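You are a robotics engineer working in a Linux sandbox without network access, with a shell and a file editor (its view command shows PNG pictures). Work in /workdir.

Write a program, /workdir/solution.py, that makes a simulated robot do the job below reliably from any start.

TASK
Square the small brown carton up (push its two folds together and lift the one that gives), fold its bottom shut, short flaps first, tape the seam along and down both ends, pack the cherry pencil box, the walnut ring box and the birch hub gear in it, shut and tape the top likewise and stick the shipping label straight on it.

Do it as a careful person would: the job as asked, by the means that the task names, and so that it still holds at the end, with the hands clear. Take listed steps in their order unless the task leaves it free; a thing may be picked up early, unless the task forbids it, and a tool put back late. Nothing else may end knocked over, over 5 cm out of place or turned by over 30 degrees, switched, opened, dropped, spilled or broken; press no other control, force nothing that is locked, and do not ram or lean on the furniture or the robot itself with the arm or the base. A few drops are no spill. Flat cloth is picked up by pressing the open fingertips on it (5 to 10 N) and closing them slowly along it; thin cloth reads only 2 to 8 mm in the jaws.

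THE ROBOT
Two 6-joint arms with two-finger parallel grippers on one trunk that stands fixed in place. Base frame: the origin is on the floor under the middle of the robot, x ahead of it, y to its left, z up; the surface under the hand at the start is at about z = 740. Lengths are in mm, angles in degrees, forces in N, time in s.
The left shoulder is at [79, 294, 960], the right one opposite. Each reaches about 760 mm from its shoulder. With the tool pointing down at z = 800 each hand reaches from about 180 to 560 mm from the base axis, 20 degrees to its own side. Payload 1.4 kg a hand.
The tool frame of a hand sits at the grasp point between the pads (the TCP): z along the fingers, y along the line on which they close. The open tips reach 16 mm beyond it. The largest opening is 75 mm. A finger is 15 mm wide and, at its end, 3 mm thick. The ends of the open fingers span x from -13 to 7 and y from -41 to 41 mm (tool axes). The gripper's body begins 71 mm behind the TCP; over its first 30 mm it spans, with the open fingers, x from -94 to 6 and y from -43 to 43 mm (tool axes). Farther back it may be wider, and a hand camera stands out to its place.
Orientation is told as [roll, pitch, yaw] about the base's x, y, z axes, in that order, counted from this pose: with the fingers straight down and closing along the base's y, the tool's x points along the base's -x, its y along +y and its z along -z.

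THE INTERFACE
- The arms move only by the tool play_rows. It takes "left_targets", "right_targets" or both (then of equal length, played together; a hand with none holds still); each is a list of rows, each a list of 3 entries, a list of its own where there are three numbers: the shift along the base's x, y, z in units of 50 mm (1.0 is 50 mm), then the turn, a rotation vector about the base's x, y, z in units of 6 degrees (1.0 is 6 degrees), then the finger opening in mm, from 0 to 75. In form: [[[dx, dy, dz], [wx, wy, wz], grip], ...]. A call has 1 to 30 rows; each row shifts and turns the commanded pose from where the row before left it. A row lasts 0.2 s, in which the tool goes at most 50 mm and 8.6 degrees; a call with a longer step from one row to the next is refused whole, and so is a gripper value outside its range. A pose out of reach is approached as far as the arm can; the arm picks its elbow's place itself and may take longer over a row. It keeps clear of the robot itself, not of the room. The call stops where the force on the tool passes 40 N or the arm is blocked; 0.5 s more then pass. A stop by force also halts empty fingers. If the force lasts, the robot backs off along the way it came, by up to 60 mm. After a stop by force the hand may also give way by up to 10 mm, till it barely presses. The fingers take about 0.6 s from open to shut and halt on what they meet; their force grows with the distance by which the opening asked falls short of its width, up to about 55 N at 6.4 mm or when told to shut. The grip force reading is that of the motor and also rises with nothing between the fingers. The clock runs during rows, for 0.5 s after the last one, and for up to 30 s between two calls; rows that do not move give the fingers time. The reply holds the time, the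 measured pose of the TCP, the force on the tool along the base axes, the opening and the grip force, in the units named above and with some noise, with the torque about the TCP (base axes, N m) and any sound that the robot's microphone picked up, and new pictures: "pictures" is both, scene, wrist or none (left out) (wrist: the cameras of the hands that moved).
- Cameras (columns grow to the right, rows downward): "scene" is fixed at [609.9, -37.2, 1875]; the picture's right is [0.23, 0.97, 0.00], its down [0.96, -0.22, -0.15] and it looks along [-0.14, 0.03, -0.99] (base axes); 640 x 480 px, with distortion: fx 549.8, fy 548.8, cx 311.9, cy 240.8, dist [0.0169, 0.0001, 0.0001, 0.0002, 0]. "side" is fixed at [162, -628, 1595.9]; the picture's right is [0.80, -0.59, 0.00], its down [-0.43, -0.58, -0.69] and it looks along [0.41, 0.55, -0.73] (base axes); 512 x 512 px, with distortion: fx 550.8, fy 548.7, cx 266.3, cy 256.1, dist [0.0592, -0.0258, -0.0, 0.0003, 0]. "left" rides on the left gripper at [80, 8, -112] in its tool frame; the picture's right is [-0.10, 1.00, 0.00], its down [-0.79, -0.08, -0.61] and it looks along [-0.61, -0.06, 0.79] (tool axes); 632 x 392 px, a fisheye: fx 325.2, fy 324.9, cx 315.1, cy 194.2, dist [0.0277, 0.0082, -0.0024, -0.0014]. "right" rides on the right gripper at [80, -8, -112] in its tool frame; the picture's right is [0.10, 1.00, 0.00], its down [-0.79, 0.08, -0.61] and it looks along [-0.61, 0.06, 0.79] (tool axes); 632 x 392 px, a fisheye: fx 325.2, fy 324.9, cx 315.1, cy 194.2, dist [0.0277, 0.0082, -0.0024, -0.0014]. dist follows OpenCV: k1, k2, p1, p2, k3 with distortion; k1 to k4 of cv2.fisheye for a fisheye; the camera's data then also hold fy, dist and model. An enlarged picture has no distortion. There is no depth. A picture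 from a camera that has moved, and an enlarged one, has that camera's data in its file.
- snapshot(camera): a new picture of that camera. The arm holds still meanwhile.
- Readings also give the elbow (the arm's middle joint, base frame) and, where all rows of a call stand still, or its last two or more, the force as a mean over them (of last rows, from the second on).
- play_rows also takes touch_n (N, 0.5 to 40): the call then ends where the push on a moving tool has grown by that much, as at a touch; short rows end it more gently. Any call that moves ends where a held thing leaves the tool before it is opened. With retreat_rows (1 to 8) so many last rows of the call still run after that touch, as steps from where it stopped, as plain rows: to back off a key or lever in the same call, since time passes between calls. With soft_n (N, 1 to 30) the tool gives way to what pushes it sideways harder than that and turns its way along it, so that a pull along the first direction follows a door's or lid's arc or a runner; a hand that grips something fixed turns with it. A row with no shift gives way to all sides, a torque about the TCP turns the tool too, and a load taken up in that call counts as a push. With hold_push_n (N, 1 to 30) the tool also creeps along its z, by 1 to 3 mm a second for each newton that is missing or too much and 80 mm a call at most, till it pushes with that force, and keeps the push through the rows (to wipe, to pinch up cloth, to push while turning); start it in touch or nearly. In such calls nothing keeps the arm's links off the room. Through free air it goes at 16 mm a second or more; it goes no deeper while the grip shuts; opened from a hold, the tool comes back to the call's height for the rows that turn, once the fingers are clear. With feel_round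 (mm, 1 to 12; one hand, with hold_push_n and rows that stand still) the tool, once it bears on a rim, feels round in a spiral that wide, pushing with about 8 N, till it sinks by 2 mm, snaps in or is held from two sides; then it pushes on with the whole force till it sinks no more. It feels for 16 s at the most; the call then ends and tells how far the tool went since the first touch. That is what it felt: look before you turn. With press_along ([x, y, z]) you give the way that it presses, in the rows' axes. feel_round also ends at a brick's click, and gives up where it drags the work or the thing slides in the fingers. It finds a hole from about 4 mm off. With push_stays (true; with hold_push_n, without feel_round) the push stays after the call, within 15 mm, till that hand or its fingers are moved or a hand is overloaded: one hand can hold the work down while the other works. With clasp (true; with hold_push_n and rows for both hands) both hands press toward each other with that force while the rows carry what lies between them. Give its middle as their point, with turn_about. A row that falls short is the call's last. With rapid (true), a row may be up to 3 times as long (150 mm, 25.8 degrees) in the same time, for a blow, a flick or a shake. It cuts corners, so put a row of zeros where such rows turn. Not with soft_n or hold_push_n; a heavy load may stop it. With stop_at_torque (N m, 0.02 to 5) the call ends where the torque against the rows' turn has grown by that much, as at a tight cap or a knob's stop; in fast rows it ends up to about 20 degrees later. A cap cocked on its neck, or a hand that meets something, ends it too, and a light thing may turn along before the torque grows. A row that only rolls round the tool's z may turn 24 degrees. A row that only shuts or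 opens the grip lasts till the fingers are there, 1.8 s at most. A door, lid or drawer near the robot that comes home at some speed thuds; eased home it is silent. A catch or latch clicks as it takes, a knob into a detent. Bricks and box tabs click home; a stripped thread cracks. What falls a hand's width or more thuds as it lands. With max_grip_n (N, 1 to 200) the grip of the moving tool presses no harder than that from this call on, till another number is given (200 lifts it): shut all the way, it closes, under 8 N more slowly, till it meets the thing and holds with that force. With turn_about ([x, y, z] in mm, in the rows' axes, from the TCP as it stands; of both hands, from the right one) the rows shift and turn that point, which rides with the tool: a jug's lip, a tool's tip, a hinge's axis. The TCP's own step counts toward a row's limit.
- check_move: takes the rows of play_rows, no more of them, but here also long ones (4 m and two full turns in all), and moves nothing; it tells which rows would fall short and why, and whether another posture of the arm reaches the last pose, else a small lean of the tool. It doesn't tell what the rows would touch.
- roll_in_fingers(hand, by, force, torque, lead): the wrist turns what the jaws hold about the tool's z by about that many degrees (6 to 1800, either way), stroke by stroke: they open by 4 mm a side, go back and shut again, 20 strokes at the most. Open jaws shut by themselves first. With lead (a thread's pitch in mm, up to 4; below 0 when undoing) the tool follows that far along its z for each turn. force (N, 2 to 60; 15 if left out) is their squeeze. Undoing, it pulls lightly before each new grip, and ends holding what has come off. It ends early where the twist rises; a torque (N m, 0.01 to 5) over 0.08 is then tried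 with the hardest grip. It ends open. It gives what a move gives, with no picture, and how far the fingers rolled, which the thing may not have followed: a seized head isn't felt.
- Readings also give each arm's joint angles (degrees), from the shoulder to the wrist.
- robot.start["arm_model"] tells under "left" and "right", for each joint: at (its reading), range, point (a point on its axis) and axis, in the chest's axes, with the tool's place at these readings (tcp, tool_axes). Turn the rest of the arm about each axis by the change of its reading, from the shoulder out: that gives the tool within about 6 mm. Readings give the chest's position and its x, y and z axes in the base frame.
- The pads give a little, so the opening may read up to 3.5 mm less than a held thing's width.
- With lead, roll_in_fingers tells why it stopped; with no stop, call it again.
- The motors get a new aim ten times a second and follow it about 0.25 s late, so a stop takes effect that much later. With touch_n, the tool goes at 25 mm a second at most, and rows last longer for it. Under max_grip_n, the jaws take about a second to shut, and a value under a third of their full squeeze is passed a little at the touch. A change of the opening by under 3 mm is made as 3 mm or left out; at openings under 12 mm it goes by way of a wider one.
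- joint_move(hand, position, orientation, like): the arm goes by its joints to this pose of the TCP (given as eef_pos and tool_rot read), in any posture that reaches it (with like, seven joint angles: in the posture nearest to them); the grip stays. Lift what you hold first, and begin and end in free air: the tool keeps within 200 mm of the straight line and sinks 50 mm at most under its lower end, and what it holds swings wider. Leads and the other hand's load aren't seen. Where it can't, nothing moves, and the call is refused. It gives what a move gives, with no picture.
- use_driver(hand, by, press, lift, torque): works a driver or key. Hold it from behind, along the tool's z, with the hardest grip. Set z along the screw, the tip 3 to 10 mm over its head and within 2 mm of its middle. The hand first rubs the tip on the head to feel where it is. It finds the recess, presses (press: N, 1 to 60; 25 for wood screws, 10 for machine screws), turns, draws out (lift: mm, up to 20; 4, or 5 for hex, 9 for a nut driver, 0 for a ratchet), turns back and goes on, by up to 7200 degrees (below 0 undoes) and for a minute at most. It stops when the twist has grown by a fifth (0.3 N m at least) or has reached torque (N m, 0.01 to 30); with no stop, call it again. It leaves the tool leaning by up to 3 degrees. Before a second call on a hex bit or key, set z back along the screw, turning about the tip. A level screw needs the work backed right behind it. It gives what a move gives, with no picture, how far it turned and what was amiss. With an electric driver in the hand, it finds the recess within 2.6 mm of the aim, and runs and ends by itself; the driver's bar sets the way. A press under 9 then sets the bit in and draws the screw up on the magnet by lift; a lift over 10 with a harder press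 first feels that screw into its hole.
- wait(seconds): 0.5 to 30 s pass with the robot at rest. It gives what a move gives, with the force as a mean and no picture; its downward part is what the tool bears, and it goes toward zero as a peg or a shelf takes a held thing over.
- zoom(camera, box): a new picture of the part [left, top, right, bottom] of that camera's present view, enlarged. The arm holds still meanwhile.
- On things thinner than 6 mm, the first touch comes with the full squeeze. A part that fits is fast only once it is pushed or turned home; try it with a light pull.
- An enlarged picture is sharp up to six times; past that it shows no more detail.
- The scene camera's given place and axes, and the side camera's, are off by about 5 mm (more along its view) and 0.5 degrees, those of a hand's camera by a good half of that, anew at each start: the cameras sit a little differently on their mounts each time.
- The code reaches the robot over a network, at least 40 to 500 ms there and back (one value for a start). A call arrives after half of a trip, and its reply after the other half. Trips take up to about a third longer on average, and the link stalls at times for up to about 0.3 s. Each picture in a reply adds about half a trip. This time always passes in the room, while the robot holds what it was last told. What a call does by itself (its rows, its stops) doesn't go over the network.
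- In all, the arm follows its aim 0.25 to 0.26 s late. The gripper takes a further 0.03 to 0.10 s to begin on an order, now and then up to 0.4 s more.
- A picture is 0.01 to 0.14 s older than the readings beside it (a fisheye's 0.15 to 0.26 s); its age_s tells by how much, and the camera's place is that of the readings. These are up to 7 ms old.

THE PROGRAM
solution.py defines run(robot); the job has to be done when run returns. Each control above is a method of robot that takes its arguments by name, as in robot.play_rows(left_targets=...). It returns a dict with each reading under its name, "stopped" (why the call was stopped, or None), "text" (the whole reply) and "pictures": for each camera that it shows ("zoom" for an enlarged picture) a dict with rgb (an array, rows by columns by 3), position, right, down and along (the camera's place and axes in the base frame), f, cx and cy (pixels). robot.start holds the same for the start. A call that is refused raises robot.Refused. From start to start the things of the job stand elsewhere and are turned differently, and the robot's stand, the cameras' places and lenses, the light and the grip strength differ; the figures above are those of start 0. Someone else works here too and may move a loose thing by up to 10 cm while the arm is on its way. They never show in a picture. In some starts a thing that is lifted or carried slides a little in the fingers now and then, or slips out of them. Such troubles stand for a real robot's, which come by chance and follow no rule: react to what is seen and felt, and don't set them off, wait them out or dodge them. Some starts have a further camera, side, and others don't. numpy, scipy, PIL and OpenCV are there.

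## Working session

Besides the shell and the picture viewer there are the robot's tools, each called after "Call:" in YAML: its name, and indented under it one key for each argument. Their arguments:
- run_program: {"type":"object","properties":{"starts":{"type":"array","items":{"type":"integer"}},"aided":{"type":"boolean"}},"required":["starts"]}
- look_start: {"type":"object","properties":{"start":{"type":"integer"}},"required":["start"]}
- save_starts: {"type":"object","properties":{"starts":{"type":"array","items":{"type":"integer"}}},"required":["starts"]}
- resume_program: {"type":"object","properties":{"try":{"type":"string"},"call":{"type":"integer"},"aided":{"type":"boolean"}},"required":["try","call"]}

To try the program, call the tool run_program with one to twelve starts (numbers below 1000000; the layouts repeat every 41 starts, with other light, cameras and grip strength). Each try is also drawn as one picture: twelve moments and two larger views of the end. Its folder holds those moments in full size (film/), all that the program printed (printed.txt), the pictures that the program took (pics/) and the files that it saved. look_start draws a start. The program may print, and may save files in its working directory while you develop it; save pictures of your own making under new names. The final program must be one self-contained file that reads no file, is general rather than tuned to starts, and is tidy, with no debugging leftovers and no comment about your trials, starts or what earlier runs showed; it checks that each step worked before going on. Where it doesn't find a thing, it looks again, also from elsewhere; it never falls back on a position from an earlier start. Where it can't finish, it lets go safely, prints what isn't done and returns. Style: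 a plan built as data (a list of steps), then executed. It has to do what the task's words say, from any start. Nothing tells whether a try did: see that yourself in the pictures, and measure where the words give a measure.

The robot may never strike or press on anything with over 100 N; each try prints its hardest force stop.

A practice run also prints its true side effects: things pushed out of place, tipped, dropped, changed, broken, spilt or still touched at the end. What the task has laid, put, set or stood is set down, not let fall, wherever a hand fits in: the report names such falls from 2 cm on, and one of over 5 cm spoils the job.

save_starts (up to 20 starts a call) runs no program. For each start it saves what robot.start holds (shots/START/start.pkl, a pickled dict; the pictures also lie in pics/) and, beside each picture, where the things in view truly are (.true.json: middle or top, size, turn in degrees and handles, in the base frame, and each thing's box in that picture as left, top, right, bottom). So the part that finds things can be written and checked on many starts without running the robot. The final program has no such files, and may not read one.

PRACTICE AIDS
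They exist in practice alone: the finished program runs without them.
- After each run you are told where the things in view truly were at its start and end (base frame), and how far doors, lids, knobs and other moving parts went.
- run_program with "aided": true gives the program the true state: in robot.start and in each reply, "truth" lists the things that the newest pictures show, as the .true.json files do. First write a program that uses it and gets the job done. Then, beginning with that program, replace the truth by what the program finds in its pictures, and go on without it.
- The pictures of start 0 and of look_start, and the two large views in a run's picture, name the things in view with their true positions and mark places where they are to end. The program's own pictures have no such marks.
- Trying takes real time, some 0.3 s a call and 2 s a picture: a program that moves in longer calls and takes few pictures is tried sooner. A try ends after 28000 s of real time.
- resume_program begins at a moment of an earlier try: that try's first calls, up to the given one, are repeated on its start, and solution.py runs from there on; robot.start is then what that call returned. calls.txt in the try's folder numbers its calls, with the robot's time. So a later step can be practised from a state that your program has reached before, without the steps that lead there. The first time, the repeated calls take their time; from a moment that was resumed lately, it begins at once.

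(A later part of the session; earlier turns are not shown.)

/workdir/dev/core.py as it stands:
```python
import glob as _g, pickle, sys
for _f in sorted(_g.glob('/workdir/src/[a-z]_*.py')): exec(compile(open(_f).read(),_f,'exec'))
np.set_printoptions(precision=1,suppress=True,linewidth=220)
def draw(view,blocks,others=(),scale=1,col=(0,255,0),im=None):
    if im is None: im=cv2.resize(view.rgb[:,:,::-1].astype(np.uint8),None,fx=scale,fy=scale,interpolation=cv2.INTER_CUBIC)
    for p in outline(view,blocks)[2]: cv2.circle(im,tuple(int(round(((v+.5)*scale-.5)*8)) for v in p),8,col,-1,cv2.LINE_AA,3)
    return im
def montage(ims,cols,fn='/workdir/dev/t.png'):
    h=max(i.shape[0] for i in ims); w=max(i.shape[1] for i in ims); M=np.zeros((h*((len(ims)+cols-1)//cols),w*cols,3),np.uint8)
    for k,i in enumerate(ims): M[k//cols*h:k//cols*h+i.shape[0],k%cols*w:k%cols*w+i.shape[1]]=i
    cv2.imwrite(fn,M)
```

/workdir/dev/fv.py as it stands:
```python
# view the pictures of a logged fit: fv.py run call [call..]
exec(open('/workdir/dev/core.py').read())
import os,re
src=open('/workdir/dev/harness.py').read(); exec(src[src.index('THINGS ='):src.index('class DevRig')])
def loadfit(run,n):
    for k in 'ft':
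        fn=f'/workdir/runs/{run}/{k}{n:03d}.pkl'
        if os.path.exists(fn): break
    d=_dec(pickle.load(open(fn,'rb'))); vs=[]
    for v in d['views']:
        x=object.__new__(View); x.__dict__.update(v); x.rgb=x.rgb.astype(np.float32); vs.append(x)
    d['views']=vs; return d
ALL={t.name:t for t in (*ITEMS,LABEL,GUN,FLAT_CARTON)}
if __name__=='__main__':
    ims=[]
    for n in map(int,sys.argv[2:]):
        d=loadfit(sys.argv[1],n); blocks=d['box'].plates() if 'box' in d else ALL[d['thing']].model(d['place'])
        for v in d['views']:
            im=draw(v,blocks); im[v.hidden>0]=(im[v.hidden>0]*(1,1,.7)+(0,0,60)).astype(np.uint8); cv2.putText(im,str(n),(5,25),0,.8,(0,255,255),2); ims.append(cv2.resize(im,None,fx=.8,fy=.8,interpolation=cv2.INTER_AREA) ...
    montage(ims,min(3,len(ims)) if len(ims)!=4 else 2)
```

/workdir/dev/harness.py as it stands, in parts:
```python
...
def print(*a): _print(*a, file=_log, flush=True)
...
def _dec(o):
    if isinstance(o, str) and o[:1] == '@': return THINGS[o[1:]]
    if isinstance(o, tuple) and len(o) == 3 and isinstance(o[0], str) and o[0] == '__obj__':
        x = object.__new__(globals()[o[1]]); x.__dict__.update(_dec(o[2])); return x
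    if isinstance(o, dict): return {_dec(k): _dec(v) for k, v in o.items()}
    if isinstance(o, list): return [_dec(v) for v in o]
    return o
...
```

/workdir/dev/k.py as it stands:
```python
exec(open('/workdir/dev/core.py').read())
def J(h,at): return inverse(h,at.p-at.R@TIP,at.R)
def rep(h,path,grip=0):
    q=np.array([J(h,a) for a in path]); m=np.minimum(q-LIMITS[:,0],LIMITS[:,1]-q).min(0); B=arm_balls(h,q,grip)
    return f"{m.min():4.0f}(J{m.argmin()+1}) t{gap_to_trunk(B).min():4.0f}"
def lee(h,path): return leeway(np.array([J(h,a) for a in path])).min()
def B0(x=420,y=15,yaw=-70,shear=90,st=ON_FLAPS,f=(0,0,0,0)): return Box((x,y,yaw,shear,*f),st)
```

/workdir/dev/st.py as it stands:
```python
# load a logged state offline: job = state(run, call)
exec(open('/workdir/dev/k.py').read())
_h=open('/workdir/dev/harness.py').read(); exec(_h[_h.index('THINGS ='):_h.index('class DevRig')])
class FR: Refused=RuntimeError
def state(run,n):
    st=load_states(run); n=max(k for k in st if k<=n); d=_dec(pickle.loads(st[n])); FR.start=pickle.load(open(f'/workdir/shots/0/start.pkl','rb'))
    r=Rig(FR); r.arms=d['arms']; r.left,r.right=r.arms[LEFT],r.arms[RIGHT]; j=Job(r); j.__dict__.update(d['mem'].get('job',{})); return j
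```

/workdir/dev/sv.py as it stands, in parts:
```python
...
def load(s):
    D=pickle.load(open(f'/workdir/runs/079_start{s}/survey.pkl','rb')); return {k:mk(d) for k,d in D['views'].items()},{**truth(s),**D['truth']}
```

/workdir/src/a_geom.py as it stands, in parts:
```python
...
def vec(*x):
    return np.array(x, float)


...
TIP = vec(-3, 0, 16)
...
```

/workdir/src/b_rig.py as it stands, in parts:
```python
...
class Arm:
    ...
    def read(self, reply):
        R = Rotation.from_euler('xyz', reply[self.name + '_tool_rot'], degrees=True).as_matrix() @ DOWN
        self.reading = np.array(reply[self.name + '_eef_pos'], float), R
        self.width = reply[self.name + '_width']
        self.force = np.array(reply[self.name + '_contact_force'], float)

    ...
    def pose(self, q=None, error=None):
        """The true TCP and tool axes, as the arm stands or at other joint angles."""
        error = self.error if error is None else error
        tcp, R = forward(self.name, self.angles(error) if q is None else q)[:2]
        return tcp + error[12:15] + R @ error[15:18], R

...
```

```bash
cd /workdir; cat > dev/fg.py <<'E'
exec(open('/workdir/dev/st.py').read())
ims=[]
for f in sys.argv[1:]:
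    d=pickle.load(open(f'runs/{f}.pkl','rb')); im=cv2.imread(f'runs/{f}.png'); k=1.5; im=cv2.resize(im,None,fx=k,fy=k,interpolation=cv2.INTER_CUBIC); c=d['cam']; a=_dec(d['arms'])[LEFT]
    c={n:np.array(v) for n,v in c.items()}
    def pr(P): e=P-c['position']; return k*np.stack([c['cx']+c['f']*(e@c['right'])/(e@c['along']),c['cy']+c['f']*(e@c['down'])/(e@c['along'])],-1)
    p,R=a.pose()
    for x in range(-100,21,20):
        for z in range(-80,21,20):
            u=pr(p+R@vec(x,0,z)); cv2.circle(im,tuple(u.astype(int)),3,(0,255,0) if x and z else (0,0,255),-1)
    cv2.circle(im,tuple(pr(p+R@TIP).astype(int)),4,(255,0,0),-1)
    print(R[:,1]@c['along']); ims.append(im)
montage(ims,2)
E
ls runs/100_start45/v*.png | tr '\n' ' '; python3 dev/fg.py 100_start46/v377_left 100_start46/v474_end
```

```text
runs/100_start45/v331_wall.png runs/100_start45/v339_top.png runs/100_start45/v347_end.png runs/100_start45/v353_left.png runs/100_start45/v357_down.png runs/100_start45/v460_in.png runs/100_start45/v500_in.png runs/100_start45/v542_in.png runs/100_start45/v654_wall.png runs/100_start45/v662_top.png runs/100_start45/v670_end.png runs/100_start45/v676_left.png runs/100_start45/v680_down.png runs/100_start45/v752_label.png runs/100_start45/v767_pinned.png runs/100_start45/v771_out.png 0.970510999077348
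0.9702258397677339
```

View /workdir/dev/t.png

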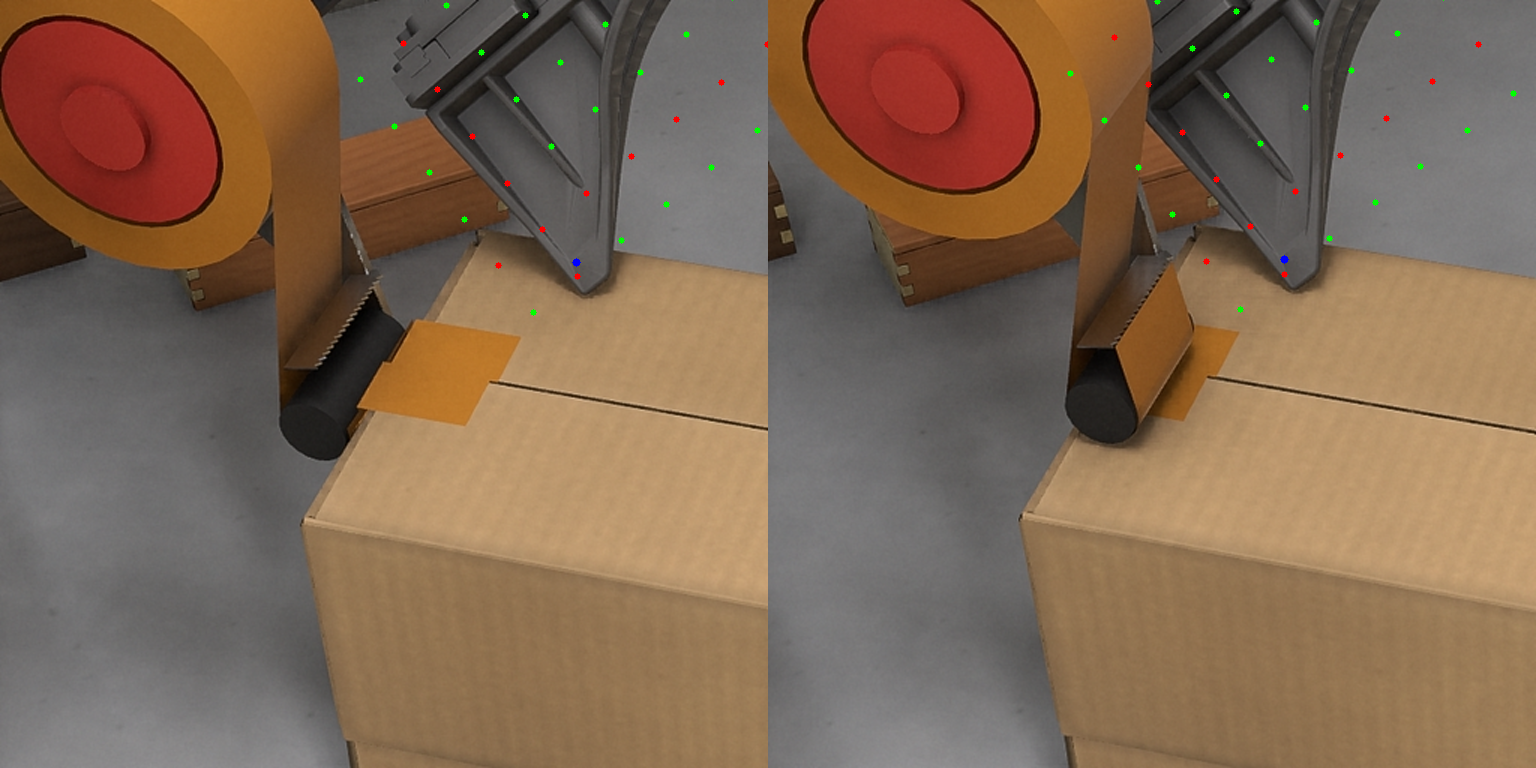

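```bash
cd /workdir; cat dev/nf.py; ls runs/100_start49/pics | sed -n '1,400p' | tail -60 | tr '\n' ' '; python3 dev/fv.py 100_start49 599 593
```

```text
import re,sys
for s in sys.argv[2:]:
    L=open(f'/workdir/runs/{sys.argv[1]}_start{s}/log.txt').read().splitlines(); out=''; top=False
    for i,l in enumerate(L):
        if l.startswith('== ') and 'fold the' in l: top='top shut' in l; out+=f"\n{s} {'TOP' if top else 'BOT'}:"
        m=re.match(r'\[(\d+)\] (push (\S+) skew (\S+)|near (\S+)|far) t=',l)
        if m:
            C=next((x for x in L[i:i+6] if x.startswith('    C ')),''); d=dict(re.findall(r'(\w+)=(-?\d+)',C)); k='t' if top else 'b'
            near,far=(d.get('btf'),d.get('ftf')) if top else (d.get('fbf'),d.get('bbf'))
            tag=f'[{m[1]}]far' if m[2]=='far' else f'F{m[3]}' if m[3] else f'N{float(m[5]):.0f}'
            out+=f" {tag}:{near}/{far},{d.get('l'+k+'f')}/{d.get('r'+k+'f')},{d.get('bw') if top else d.get('lw')}"
        if l.startswith('Could not fold'): out+=' X\n     '
    print(out.replace('None','?'),end='')
598_zoom.json 598_zoom.png 599_right.json 599_right.png 601_scene.json 601_scene.png 611_zoom.json 611_zoom.png 614_left.json 614_left.png 618_right.json 618_right.png 622_zoom.json 622_zoom.png 623_left.json 623_left.png 632_scene.json 632_scene.png 635_zoom.json 635_zoom.png 636_right.json 636_right.png 641_zoom.json 641_zoom.png 642_right.json 642_right.png 644_scene.json 644_scene.png 654_zoom.json 654_zoom.png 657_left.json 657_left.png 661_right.json 661_right.png 665_zoom.json 665_zoom.png 666_left.json 666_left.png 672_scene.json 672_scene.png 675_zoom.json 675_zoom.png 676_right.json 676_right.png 681_zoom.json 681_zoom.png 682_right.json 682_right.png 684_scene.json 684_scene.png 694_zoom.json 694_zoom.png 697_left.json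 697_left.png 701_right.json 701_right.png 705_zoom.json 705_zoom.png 706_left.json 706_left.png 
```

View /workdir/dev/t.png

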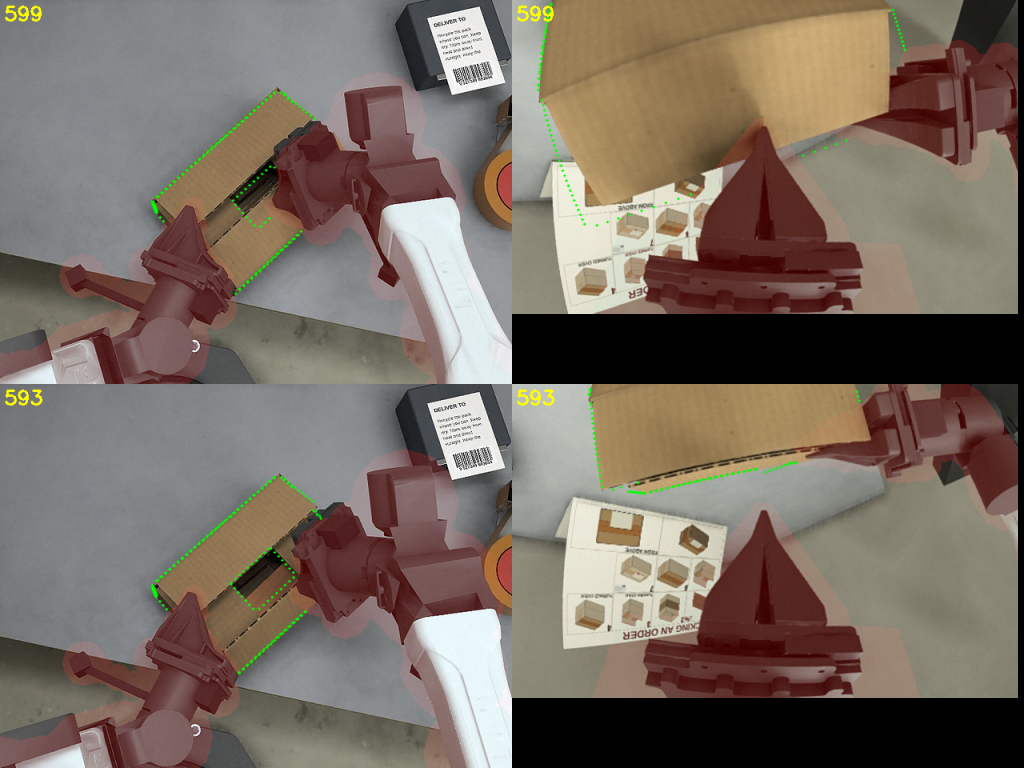

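```bash
cd /workdir; wc -l src/*.py; cat src/f_form.py
```

```text
   180 src/a_geom.py
    50 src/a_solid.py
   297 src/b_rig.py
   337 src/c_view.py
    62 src/d_box.py
    55 src/d_things.py
   267 src/e_job.py
    81 src/e_survey.py
   162 src/f_form.py
   206 src/g_flaps.py
   183 src/h_tape.py
    79 src/i_turn.py
   103 src/j_pack.py
   153 src/k_label.py
   111 src/m_plan.py
  2326 total

# ----------------------------------------------------------------------------- forming the carton

FORMING = 410, 0, -75                                   # where the tube is stood to be squared
OPENED = 14                                             # from this angle on a finger fits into the lying tube


def on_flat(hand, place, point, up=0, push=STILL):
    """The shut fingertips on a point of the flat carton, leaning as far as the arm's reach asks."""
    p = vec(*place[:2], TABLE + 10 + up) + turn(place[2] * Z) @ point
    way = p - vec(60, 300 * SIDE[hand], p[2])
    return At(p, tool(yaw_of(way), np.interp(norm(way), (250, 400, 680), (-10, 12, 48))), 0, push)


def next_stroke(job):
    """Places that bring the flat carton nearer to its goal, past the things around it; none once it is there."""
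    now = job.box.numbers[:3]
    off = (job.opening_place - now) * (1, 1, 0) + wrap(job.opening_place[2] - now[2]) * Z
    room = job.room(FLAT_CARTON.balls, now)
    if (np.abs(off) < (11, 15, 5)).all():
        return []
    steps = np.array([off * LEVEL + aside + a * np.clip(off[2], -42, 42) * Z for aside in grid(90, 15) for a in np.linspace(0, 1, 7)])
    parts = np.linspace(0, 1, 7)
    least = np.min([job.room(FLAT_CARTON.balls, now + t * steps) for t in parts[1:]], 0)
    cost = norm((off - steps) * (1, 1, 4)) + 20 * np.maximum(min(room, job.room(FLAT_CARTON.balls, now + off), 15) - 2 - least, 0)
    return [now + t * steps[cost.argmin()] for t in parts]


def slide_flat(job):
    """Slides the flat carton under the fingertips of both hands to where it can be opened."""
    def touching(place, *how):
        line = heading(-90 - (places[0][2] + places[-1][2]) / 2)
        return {hand: on_flat(hand, place, -SIDE[hand] * line / np.abs(line / (145, 98, 1)).max(), *how) for hand in HANDS}

    def dragging(before, place):
        ways = {hand: at.p - touching(before)[hand].p for hand, at in touching(place).items()}
        return {hand: At(at.p, at.R, push=4 * ways[hand] / max(norm(ways[hand]), 2) - 7 * Z) for hand, at in touching(place).items()}

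    for _ in range(8):
        if not (places := next_stroke(job)):
            return
        if norm(job.approach(lambda box: touching(box.numbers[:3], 70)).numbers[:3] - places[0]) > 12:
            continue
        job.move(15, **touching(places[0], 15))
        job.move(5, **touching(places[0]))
        job.move(rows=4, **touching(places[0], 0, -7 * Z)); job.rig.show('pressed')
        job.move(10, **together(*map(dragging, places, places[1:]))); job.rig.show('slid')
        for _ in range(2):
            lags = {hand: (at.p - job.arms[hand].now.p) * LEVEL for hand, at in touching(places[-1]).items()}
            if max(map(norm, lags.values())) > 6:
                job.move(10, **{hand: At(job.arms[hand].goal.p + np.clip(lag, -20, 20)) for hand, lag in lags.items()}); job.rig.show('more')
        job.move(rows=3, **touching(places[-1]))
        job.move(15, **touching(places[-1], 70))
        job.box = flat_box(*places[-1])
        job.park(*HANDS)
        job.find_box(*HANDS, free=HANDS)
    raise Fault('the flat carton does not follow the fingers')


def at_fold(box, hand, out, up):
    """The shut fingers beyond one fold of the flat carton, their flat side toward it."""
    inward, lean = SIDE[hand] * box.u, 30 * (hand == LEFT)
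    return At(box.middle * LEVEL - (186 + out) * inward + (TABLE + up) * Z, aim(tan(lean) * inward - Z, box.up), 0, STILL)


def open_flat(job):
    """Pushes the two folds together and lifts the right one, so that the carton opens into a tube."""
    def pressing(force):
        return At(foot, push=max(force - 7, 6) * u - 18 * Z)

    def lifting(angle, force=0, out=6):
        return At(corner + (out + WIDTH * cos(angle)) * u + (1 + WIDTH * sin(angle) - np.interp(angle, (10, 60), (0, 18))) * Z,
                  aim(-tan(np.interp(angle, (28, 70, 90), (0, 5, 20))) * u - Z, box.up), 0, -force * u)

    if job.box.shear > OPENED:
        return
    slide_flat(job)
    box = job.approach(lambda box: {hand: at_fold(box, hand, 20, 90) for hand in HANDS})
    job.move(**{hand: at_fold(box, hand, 20, 35) for hand in HANDS})
    if norm(job.find_box(*HANDS).middle - box.middle) > 20:
        raise Fault('the carton has been moved')
    box = job.box
    u, out = box.u, {LEFT: 10, RIGHT: 16}
    job.move(**{hand: at_fold(box, hand, out[hand], 12) for hand in HANDS})
    job.move(3, rows=5, **{hand: [at_fold(box, hand, out[hand], -3), At(push=-5 * Z)] for hand in HANDS})
    for hand in HANDS:
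        print('touch', hand, job.eyes.touched(hand, TABLE))
    foot = job.left.now.p
    job.move(8, rows=3, left=pressing(0), right=[at_fold(box, RIGHT, -4, 4), At(at_fold(box, RIGHT, -8, 3.5).p, push=-12 * u)])
    job.rig.show('pushed')
    job.rig.rest()
    tip, most = job.right.now.p, 29 - 5 * (job.attempt % 2)
    corner = box.middle * LEVEL + max(TABLE, tip[2] - 4) * Z + ((tip - box.middle) @ u - WIDTH - 3) * u
    angles = 2, 2.5, 3, 3.5, *np.arange(4, 9, 0.7), 11, 13, 16, *range(20, 86, 5)
    forces = np.interp(angles, (1.5, 4, 9, 16, 25, 35, 60, 75), (13, most, most, 22, 14, 10, 4, 2))
    job.move(left=[*map(pressing, forces)], right=[*map(lifting, angles, forces)])
    job.rig.show('up'); job.rig.seen()
    job.move(right=[*map(lifting, (70, 55, 40, 25)), lifting(20, out=46), raised(lifting(20, out=46), 110)])
    job.move(rows=3, left=At(push=STILL))
    job.move(left=At(job.left.goal.p - 25 * u + 110 * Z))
    middle = corner - (LENGTH - WIDTH * cos(26)) / 2 * u
    job.box = box.but(x=middle[0], y=middle[1], shear=26)
    if job.find_box(*HANDS, free=HANDS, shear=10).shear < OPENED:
        raise Fault('the carton stayed flat')


def stand_on_flaps(job):
    """Pinches the upper bottom flap of the lying tube and swings the tube onto its top flaps."""
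    def swinging(angle, way, up=0, grip=None, back=0):
        box, end = job.box, job.box.but(ON_FLAPS, **dict(zip(NUMBERS, FORMING)))
        u = heading(box.yaw + way * (end.yaw - box.yaw))
        rim = turn(-angle * u) @ np.cross(u, Z)
        hinge = (1 - way) * (box.crease(FAR)[0] - 40 * box.u) + way * (end.crease(FAR)[0] - 40 * end.u)
        hinge[2] = TABLE + (HEIGHT + FLAP) * sin(angle) + (5 + WIDTH * sin(box.shear)) * cos(angle) + up
        inward = -turn(-max(45 - angle, 0) * u) @ rim
        return At(hinge + 52 * rim - back * inward, aim(inward + tan(30) * u, -u), grip, STILL)

    job.park(RIGHT)
    job.approach(lambda box: {LEFT: swinging(0, 0, 50, 54, 22)}, shear=3)
    job.move(left=swinging(0, 0, -6, 54, 22))
    job.move(10, left=swinging(0, 0, -2, 54, -8))
    job.move(rows=5, left=swinging(0, 0, 18, 0, -4))
    job.rig.show('pinch')
    if job.left.width < 1.2:
        raise Fault('the fingers missed the bottom flap')
    job.move(20, left=[swinging(45, 0.1, 25), swinging(62, 0.6, 25), swinging(90, 1, 25)])
    job.move(8, left=swinging(90, 1, -1))
    job.move(rows=3, left=At(grip=30))
    job.move(left=backed(job.left.goal, 80))
    job.box = job.box.but(ON_FLAPS, **dict(zip(NUMBERS, FORMING)))
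    job.study_box([LEFT], 1, shear=5)


def on_diagonal(box, shear, out=0, up=0, force=0):
    """The sides of the shut fingers on the two sharp corners of the standing tube."""
    diagonal, poses = unit(LENGTH * box.u + WIDTH * box.s), {}
    ahead = cos(52) * np.cross(Z, diagonal) - sin(52) * Z
    half = np.hypot(LENGTH + WIDTH * cos(shear), WIDTH * sin(shear)) / 2
    for hand in HANDS:
        inward = SIDE[hand] * diagonal
        poses[hand] = At(box.middle - (half + 5 + out) * inward + 30 * ahead + up * Z,
                         aim(ahead + tan(17) * inward, np.cross(diagonal, -ahead)), 0, force * inward)
    return poses


def square_up(job):
    """Squeezes the long diagonal past square, so far that the tube springs back square."""
    shear = 145
    for attempt in range(4):
        box = job.approach(lambda box: on_diagonal(box, box.shear, 45, 60), shear=4)
        job.move(**on_diagonal(box, box.shear, 25))
        job.move(8, **together(on_diagonal(box, box.shear, 3),
                               *(on_diagonal(box, a, force=3) for a in np.linspace(box.shear + 15, shear, 4))))
        job.rig.show('squeezed'); job.rig.seen()
        job.move(10, **together(on_diagonal(box, 100), on_diagonal(box, 80, 25)))
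        job.move(**on_diagonal(box, 80, 45, 110))
        job.box = box.but(yaw=yaw_of(LENGTH * box.u + WIDTH * box.s) - atan2(WIDTH, LENGTH), shear=96)
        box = job.find_box(*HANDS, shear=10)
        if box.shear > 93:
            return
        shear += 98 - box.shear
    raise Fault('the carton does not stay square')
```

```bash
cd /workdir; cat src/g_flaps.py
```

```text
# ----------------------------------------------------------------------------- the flaps

def pinching_short_flap(box, flap, angle=0, force=0):
    """The right hand's hold on either short flap."""
    hinge, crease, inward = box.crease(flap)
    along = cos(angle) * Z + sin(angle) * inward
    lean = np.interp(box.yaw, (-100, WORK_YAW), (35, 26 - 2.5 * SIDE[flap])) + 6 * (box.stance == UPRIGHT)
    return At(hinge + 6 * crease + 48 * along, aim(tan(lean) * crease - along, -crease), None,
              -force * Z, force / 4 * (0.28 - 0.19 * sin(angle)) * np.cross(Z, inward))


def pinch(job, hand, pose, opening=50, **spread):
    """Takes a flap between the fingers; pose gives the grasp for the carton as it is found."""
    job.approach(lambda box: {hand: backed(pose(box), 65, opening)}, **spread)
    job.move(15, **{hand: backed(pose(job.box), 50)})
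    job.rig.settle(hand, within=5)
    job.move(15, **{hand: pose(job.box)})
    job.move(rows=4, **{hand: At(grip=0)})
    job.rig.show('pinch', [hand])
    if job.arms[hand].width < 1.2:
        job.move(20, **{hand: [At(grip=30), backed(pose(job.box), 65)]})
        raise Fault('the fingers missed the flap')


def let_go(job, hand, back=85, grip=30):
    job.move(rows=3, **{hand: At(grip=grip, push=STILL)})
    job.move(20, **{hand: backed(job.arms[hand].goal, back)})


def take_short_flap(job, flap, place):
    """Pinches a short flap and carries the carton by it to this place."""
    job.park(LEFT)
    pinch(job, RIGHT, lambda box: pinching_short_flap(box, flap, box[flap]), shear=3, right=5)
    start, job.box = job.box, job.box.but(**dict(zip(NUMBERS, place)))
    lift = (start.stance == ON_FLAPS) * 6
    job.move(10, 3, right=[raised(pinching_short_flap(box, flap, -lift), 2 * lift + 1) for box in (start, job.box)])
    job.rig.seen()
    job.move(6, 3, right=pinching_short_flap(job.box, flap))


def off_its_spot(job):
    return (np.abs(job.box.numbers[:3] - (*job.spot, WORK_YAW - 2)) > (20, 22, 7)).any()


def shift_box(job, place):
    take_short_flap(job, RIGHT, place)
    let_go(job, RIGHT)
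    job.find_box(RIGHT, free=[RIGHT], shear=3, right=5)


def bring_to_shutting(job):
    if job.box[RIGHT] < 35 and off_its_spot(job):
        shift_box(job, (*job.spot, WORK_YAW))


def crease_short_flap(job, flap):
    """Breaks a short flap's stiff crease by bending it in the fingers."""
    take_short_flap(job, flap, (*job.spot, WORK_YAW))
    job.move(8, 4, right=[pinching_short_flap(job.box, flap, a, force) for a, force in ((8, 2), (20, 4), (36, 4), (51, 4))])
    job.rig.seen()
    job.move(8, 6, right=[pinching_short_flap(job.box, flap, a, force) for a, force in ((40, 2.5), (28, 1), (22, 0))])
    let_go(job, RIGHT)
    job.box = job.box.but(**{flap: 24})


def on_flap(box, flap, angle, radius, R, force=0, along=0):
    """The shut fingertips on the outside of a flap that is folded by this angle."""
    hinge, crease, inward = box.crease(flap)
    way, outside = sin(angle) * inward + cos(angle) * Z, sin(angle) * Z - cos(angle) * inward
    thick = BOARD / 2 + np.abs(outside @ R) @ vec(7.5, 3, 0)
    return At(hinge + along * crease + radius * way + thick * outside, R, 0, -force * outside)


def on_short_flap(box, hand, angle, force=0, radius=None):
    inward = box.crease(hand)[2]
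    if hand == LEFT:
        lean, tilt = np.interp(angle, (0, 60, 90, 120, 150), (25, 35, 35, 28, 15)), np.interp(angle, (0, 45, 120), (20, 12, 4))
        along, camera = 0, -inward
    else:
        lean, tilt = np.interp(angle, (0, 60, 90), (12, 20, 28)), np.interp(angle, (0, 45, 90), (35, 28, 27))
        along, camera = np.interp(angle, (45, 90), (0, 10)), -inward - tan(np.interp(angle, (0, 90), (38, 60))) * box.w
    return on_flap(box, hand, angle, radius or np.interp(angle, (30, 90), (68, 59 + 3 * SIDE[hand])),
                   aim(tan(lean) * inward + tan(tilt) * box.w - Z, camera), force, along)


def fold_short_flaps(job):
    """Pushes both short flaps in; the left is bent so far that it stays, the right hand keeps the right one down."""
    def pushing(angle, force=0, radius=None):
        return {hand: on_short_flap(job.box, hand, min(angle, end), force, radius)
                for hand, end in ((LEFT, 180), (RIGHT, 92))}

    if job.box[FAR] > 18:
        return
    start = min(job.box[LEFT], job.box[RIGHT])
    job.approach(lambda box: dict(reversed(pushing(start - 25, 0, 125).items())), shear=3, left=5, right=5)
    job.move(15, **together(pushing(start - 28, 0, 72), pushing(start - 12)))
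    job.move(8, **together(*(pushing(a, np.interp(a - start, (0, 25), (0.5, 4.2))) for a in np.linspace(start, 92, 6))))
    job.rig.show('92'); job.rig.seen()
    job.move(8, **together(*(pushing(a, 4) for a in (110, 130, 156))))
    job.rig.show('156'); job.rig.seen()
    job.move(10, **together(pushing(130, 3), pushing(110, 2.5), pushing(92, 2.5)))
    job.move(15, left=[on_short_flap(job.box, LEFT, 60), on_short_flap(job.box, LEFT, 25, 0, 130)])
    job.box = job.box.but(left=88, right=90)


def pinching_far_flap(box, angle=0, effort=0):
    """The left hand on the far flap's end, so flat that the near flap's corner passes the gripper."""
    along, lean = cos(angle) * Z - sin(angle) * box.w, 67 if box.stance == UPRIGHT else 70
    return At(box.crease(FAR)[0] - 91 * box.u + 48 * along, aim(tan(lean) * box.u - along, -along), None,
              -3.5 * effort * Z, effort * (0.37 - 0.16 * sin(angle)) * box.u)


def on_near_flap(box, angle, force=0, radius=None):
    R = aim(tan(np.interp(angle, (0, 90), (33, 40))) * box.w - tan(np.interp(angle, (0, 90), (18, 28))) * box.u - Z, -box.w)
    return on_flap(box, NEAR, angle, radius or np.interp(angle, (0, 30, 90), (61, 56, 57)), R, force, np.interp(angle, (40, 90), (0, 15)))


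def on_far_flap(box, angle, force=0, radius=None, grip=26):
    """The left hand's farther finger on the far flap; at the end the nearer one is on the near flap."""
    at = on_flap(box, FAR, angle, radius or np.interp(angle, (40, 90), (66, 62)), aim(tan(38) * box.u - Z, -box.u), force, -30)
    return At(at.p - (grip / 2 + np.interp(angle, (60, 90), (3, 1.5))) * box.w, at.R, grip, at.push)


def against_each_other(box, angle, force):
    """The right hand pushes the near flap and the left, which holds the far one, pushes back."""
    at, hold = on_near_flap(box, angle, force), pinching_far_flap(box, np.interp(angle, (35, 62), (63, 44)), 1)
    return {RIGHT: at, LEFT: At(hold.p, hold.R, None, hold.push[:3] - at.push[:3] * LEVEL,
                                hold.push[3:] - np.cross(at.p - hold.p, at.push[:3]) * Z / 1000)}


def trap_short_flaps(job):
    """The left hand bends the far flap over the short ones, which frees the right hand."""
    pinch(job, LEFT, lambda box: pinching_far_flap(box, box[FAR]), 50 if job.box[FAR] < 18 else 34, shear=3, far=4)
    box = job.box
    if box[FAR] < 18:
        job.move(8, 4, left=[pinching_far_flap(box, a, m) for a, m in ((10, 0.4), (20, 0.7), (32, 0.9), (44, 1))])
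        job.move(10, right=raised(job.right.goal, 12))
        job.move(right=on_flap(box, RIGHT, 15, 110, on_short_flap(box, RIGHT, 15).R, along=-20))
    job.move(8, 4, left=pinching_far_flap(box, 63, 1))
    job.rig.show('far'); job.rig.seen()
    job.box = box.but(far=62, right=88)
    if off_its_spot(job):
        job.box = job.box.but(x=job.spot[0], y=job.spot[1], yaw=WORK_YAW - 2)
        job.move(8, 3, left=pinching_far_flap(job.box, 63, 0.7))
        job.move(rows=2, left=pinching_far_flap(job.box, 63, 1))


def fold_near_flap(job):
    """Pushes ever harder until both the picture and the fingertips tell that the crease has given, then on until shut."""
    start = max(job.box[NEAR], 0)
    job.go(right=on_near_flap(job.box, start - 20, 0, 125))
    box = job.find_box(RIGHT, x=6, y=6, yaw=3, shear=3, near=4, far=6)
    job.move(15, right=on_near_flap(box, start - 14, 0, 66))
    job.move(8, rows=2, **against_each_other(box, start, 1))
    for force in (8.5, 10, 11.5, 2, 10, 12, 14):
        job.move(4, rows=4, **against_each_other(box, start + min(2 * force, 18), force))
        job.rig.show(f'push {force} skew 0')
        seen = job.find_box(RIGHT, states=[{NEAR: start + a} for a in (0, 15, 30, 45)], x=6, y=6, yaw=3, shear=3, near=7, far=4)
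        tip = job.right.now.p - seen.crease(NEAR)[0]
        felt = atan2(tip @ seen.w + 5, tip[2])
        if min(seen[NEAR], felt) > 20:
            break
        if felt > seen[NEAR] + 30:
            raise Fault('the fingers have slid off the near flap')
    else:
        raise Fault('the near flap does not give')
    for angles in np.array_split(np.linspace(min(seen[NEAR], felt) + 5, 93, 7), 2):
        job.move(8, **together(*(against_each_other(box, a, 7) for a in angles)))
        job.rig.show(f'near {angles[-1]}'); job.rig.seen()
        if norm(job.right.now.p - job.right.goal.p) > 25:
            raise Fault('the near flap is stuck')


def hold_long_flaps(job):
    """The left hand leaves the far flap, pushes it shut from outside and ends with a finger on either long flap."""
    job.move(rows=3, right=At(on_near_flap(job.box, 90).p, push=-15 * Z), left=At(push=job.left.push * 0.7))
    job.move(8, left=pinching_far_flap(job.box, 30, 0.15))
    let_go(job, LEFT, 70)
    job.box = job.box.but(near=90, right=90, left=90, far=30)
    job.go(left=on_far_flap(job.box, 0, 0, 135))
    box = job.find_box(LEFT, states=({}, {NEAR: 15}), shear=2, far=10, near=4)
    if box[NEAR] < 70:
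        raise Fault('the near flap is not shut')
    job.move(rows=3, right=At(on_near_flap(box, 90).p, push=-15 * Z))
    job.move(15, left=[on_far_flap(box, box[FAR] - 22, 0, 100), on_far_flap(box, box[FAR] - 16)])
    for angles in np.split(np.linspace(box[FAR], 88, 6), 2):
        job.move(8, left=[on_far_flap(box, a, np.interp(a - box[FAR], (0, 20), (1, 6))) for a in angles])
        job.rig.show(f'far {angles[-1]}'); job.rig.seen()
    job.move(rows=5, left=on_far_flap(box, 90, 19), right=At(push=-4 * Z))
    job.move(15, right=backed(job.right.goal, 60))
    job.box = box.but(far=90)
    box = job.find_box(RIGHT, states=({}, {NEAR: 45}, {FAR: 45}), shear=2, far=3, near=3)
    job.rig.show('held')
    if min(box[NEAR], box[FAR]) < 75:
        raise Fault('the left hand does not hold both long flaps')


def press_long_flaps(job):
    """The left hand takes the same hold on flaps that are shut already."""
    box = job.approach(lambda box: {LEFT: raised(on_far_flap(box, 90), 60)}, shear=2)
    job.move(10, left=on_far_flap(box, 90))
    job.move(rows=5, left=on_far_flap(box, 90, 19))


FOLDING = bring_to_shutting, fold_short_flaps, trap_short_flaps, fold_near_flap, hold_long_flaps
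```

```bash
cd /workdir; cat src/h_tape.py
```

```text
# ----------------------------------------------------------------------------- the tape gun

ROLLER, ROLLER_RADIUS = vec(141.5, -50.5, 31), 12.0
WALL, TOP = LENGTH / 2 + BOARD + ROLLER_RADIUS, BOARD / 2 + ROLLER_RADIUS      # where its middle is as it rolls
LEG = 47                                                # how far the tape goes down each end
FOR_TURNING = [Hold(RIGHT, GUN, (x, -17.5, z), tool(0, lean), worth=worth) for x, z, lean, worth in
               ((-60, 8, 32, 25), (-55, 9, 16, 15), (-59, 13, 0, 8), (-77, 13, -12, 2))]
FOR_TAPING = Hold(RIGHT, GUN, (-47, -17.5, 9), aim(tan(15) * X - Z, X))


def place_for_gun(job, hold):
    """The place nearest to the gun's own where the right hand can leave it by this hold and take it for taping."""
    home, others = job.taken[GUN][0], job.blocks(GUN)
    places = [shift + a * Z + home for shift in grid(165, 15) for a in range(0, 91, 6)]

    def cost(place):
        return norm((place - home) * LEVEL + (turn(place[2] * Z) - turn(home[2] * Z)) @ GUN.middle) + (place - home)[2] / 4

    for place in sorted(places, key=cost):
        if min(h.ease(job, place, []) for h in (FOR_TAPING, hold)) > 3:
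            balls = GUN.cover(place)
            if (min(block.gap(balls) for block in others) > 15 and job.margin(balls[:, :3]).min() > 10
                    and min(h.ease(job, place, others) for h in (FOR_TAPING, hold)) > 3):
                return place
    raise Fault('there is no room to turn the tape gun')


def turn_gun(job):
    """Turns the gun on the table, since the wrist cannot roll far enough to take it for taping as it lies."""
    if FOR_TAPING.ease(job, job.places[GUN], job.blocks(GUN)) < 3:
        hold = pick(job, *FOR_TURNING)
        put(job, hold, place_for_gun(job, hold))
        job.park(RIGHT)


def return_gun(job):
    home = with_room(job, GUN, job.taken[GUN][0])
    if norm(job.places[GUN] - job.taken[GUN][0]) > 20:
        ease = [min(hold.ease(job, home, job.blocks(GUN)), 0) for hold in FOR_TURNING]
        put(job, pick(job, *(hold for hold, e in zip(FOR_TURNING, ease) if e > max(ease) - 4)), home)
        job.park(RIGHT)


def gun_in_fingers(job, guess, spread):
    """How the right hand's camera sees the gun: shifted from where the hold has it, and tipped about the pads."""
    view, (tcp, R) = job.eyes.look(RIGHT, at_cargo=True), job.right.pose()

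    def model(numbers):
        hold = FOR_TAPING.slipped(numbers[:3], numbers[3] * Y)
        return [Block(tcp + R @ hold.in_hand(block.c), 2 * block.half, R @ hold.R.T @ block.axes) for block in GUN.shape]

    s, _, ((shown, on_edge),) = fit([view], model, guess, spread, np.zeros((6, 0)), GUN.kind)
    job.rig.gunlog(view, model, guess + spread * s, shown, on_edge)
    if on_edge < max(12, shown / 2):
        raise Fault('the tape gun is not to be seen in the fingers')
    return guess + spread * s


def take_gun(job):
    """Hangs the gun beside the carton. Its weight tips it in the fingers on the way, which is measured."""
    job.park(RIGHT)
    grasp(job, FOR_TAPING)
    before = gun_in_fingers(job, np.zeros(4), vec(4, 3, 3, 0.3))
    job.right.point = lift(job, FOR_TAPING).in_hand(ROLLER)
    job.go(right=rolling(job, WALL + 35, 45, 0, STILL))
    check_hold(job, FOR_TAPING)
    slip = gun_in_fingers(job, before, vec(3, 0.5, 0.7, 5)) - before
    job.held = FOR_TAPING.slipped(slip[:3], slip[3] * Y)
    job.right.point = job.held.in_hand(ROLLER)
    if abs(slip[3]) > 15 or norm(slip[:3]) > 15:
        raise Fault('the tape gun has slipped in the fingers')


def rolling(job, along, up, lean=0, push=None, rocked=(0, 0, 0)):
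    """The gun hanging over the seam with its roller here, its handle leaning toward the left end."""
    box = job.box
    across = box.w if up > 0 else box.s
    down = sin(lean) * np.cross(across, Z) - cos(lean) * Z
    return At(box.at(along, 0, up), turn(vec(*rocked)) @ aim(-across, down) @ job.held.R, None, push)


def roll(job, speed, *poses):
    job.move(speed, right=[rolling(job, *pose) for pose in poses])


def press_roller(job, along, up, lean, push):
    """Presses the roller on a face and rocks it until the tape takes; returns by how much it is rocked then.
    Where it comes to rest tells how far off it was believed to be."""
    arm, way = job.right, unit(push)
    ahead = np.cross(job.box.w, way)
    for k, angle in enumerate((0, 3, -3, 6, -6, 0)):
        at = rolling(job, along, up, lean, push * (1 + 0.3 * (k > 0)), angle * ahead)
        at.p = at.p + k * ahead
        if arm.leeway(at) > 0 or not angle:
            job.move(rows=4, right=at)
            job.rig.rest()
        if 'rip' in job.rig.heard:
            break
    beyond = (arm.now.p - at.p) @ way
    print('   beyond', k, beyond, arm.now.p - at.p)
    if abs(beyond) > 22:
        raise Fault('the roller does not bear on the carton')
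    arm.point = arm.point - beyond * way @ arm.now.R
    return angle * ahead


def on_far_edge(box, up=0, push=STILL):
    return At(box.at(-62, 56, 5 + up), aim(tan(52) * box.u - tan(37) * box.w - Z, -box.u), 0, push)


def start_tape(job):
    push = -6 * job.box.u
    job.rig.heard.clear()
    roll(job, 15, (WALL + 22, 0), (WALL + 18, -LEG))
    job.rig.settle(RIGHT)
    roll(job, 5, (WALL + 2, -LEG))
    rocked = press_roller(job, WALL, -LEG, 0, push)
    roll(job, 6, (WALL, 7 - LEG, 0, push, rocked), (WALL, -7, 0, push, rocked)); job.see('wall')
    if 'rip' not in job.rig.heard:
        raise Fault('the tape does not take')


def start_afresh(job):
    """After a strip has failed, the flaps are held shut again and a new one is started."""
    if job.attempt:
        shut = min(job.box[NEAR], job.box[FAR]) > 75
        for action in ((press_long_flaps,) if shut else FOLDING) + (take_gun, start_tape):
            action(job)


def tape_top(job):
    box = job.box
    job.move(rows=2, right=At(push=STILL))
    job.rig.heard.clear()
    roll(job, 5, (WALL + 1, 6), (WALL - 7, TOP + 2), (WALL - 21, TOP + 2)); job.where('over')
    rocked = press_roller(job, WALL - 21, TOP, 0, -7 * Z)
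    roll(job, 8, (WALL - 28, TOP, 0, -7 * Z, rocked), (45, TOP, 0, -9 * Z, rocked)); job.see('top')
    job.move(rows=3, left=At(push=STILL))
    job.move(15, left=[raised(job.left.goal, 25), on_far_edge(box, 25)])
    job.move(6, left=on_far_edge(box))
    job.move(rows=4, left=on_far_edge(box, 0, -17 * Z)); job.rig.show('edge'); job.rig.seen()
    roll(job, 10, (-30, TOP, 25, -7 * Z, rocked), (22 - WALL, TOP, 50, -6 * Z, rocked)); job.see('end',-90)


def tape_left_end(job):
    push = 5.5 * job.box.u
    job.move(rows=2, right=At(push=STILL))
    job.rig.heard.discard('rip')
    roll(job, 5, (7 - WALL, TOP + 2, 55), (-WALL - 3, 5, 55), (-WALL - 2, -10, 55)); job.where('round')
    rocked = press_roller(job, -WALL, -10, 55, push); job.see('left',-110)
    job.rig.seen()
    if 'snap' in job.rig.heard:
        raise Fault('the tape has been cut too soon')
    roll(job, 6, (-WALL, -17, 55, push, rocked), (-WALL, -LEG, 55, push, rocked)); job.see('down',-110)


def cut_tape(job):
    """Tips the gun until its blade bites."""
    u = job.box.u
    job.rig.heard.clear()
    for lean in (22, 12, 4):
        roll(job, 6, (-WALL, -LEG - 2, lean + 20, 2.5 * u), (-WALL - 3, -LEG - 3, lean + 11, u), (-WALL - 12, -LEG - 3, lean, STILL)); job.where('22')
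        roll(job, 12, (-WALL - 35, 7 - LEG, lean - 7))
        if 'snap' in job.rig.heard:
            roll(job, 12, (-WALL - 35, 0, 15)); job.rig.seen()
            return
    raise Fault('the tape is not cut')


def lay_gun_down(job):
    job.move(rows=3, left=At(push=STILL))
    job.move(left=backed(job.left.goal, 70))
    job.box = job.box.but(**dict.fromkeys(NUMBERS[4:], 90))
    job.park(LEFT)
    put(job, job.held, job.taken[GUN][-1])
    job.park(RIGHT)


def check_shut(job):
    box = job.find_box(free=HANDS, states=({}, {NEAR: 48, FAR: 48}, {NEAR: 48}, {FAR: 48}), shear=2, near=4, far=4)
    if min(box[NEAR], box[FAR]) < 70:
        raise Fault('the flaps have sprung open')
```

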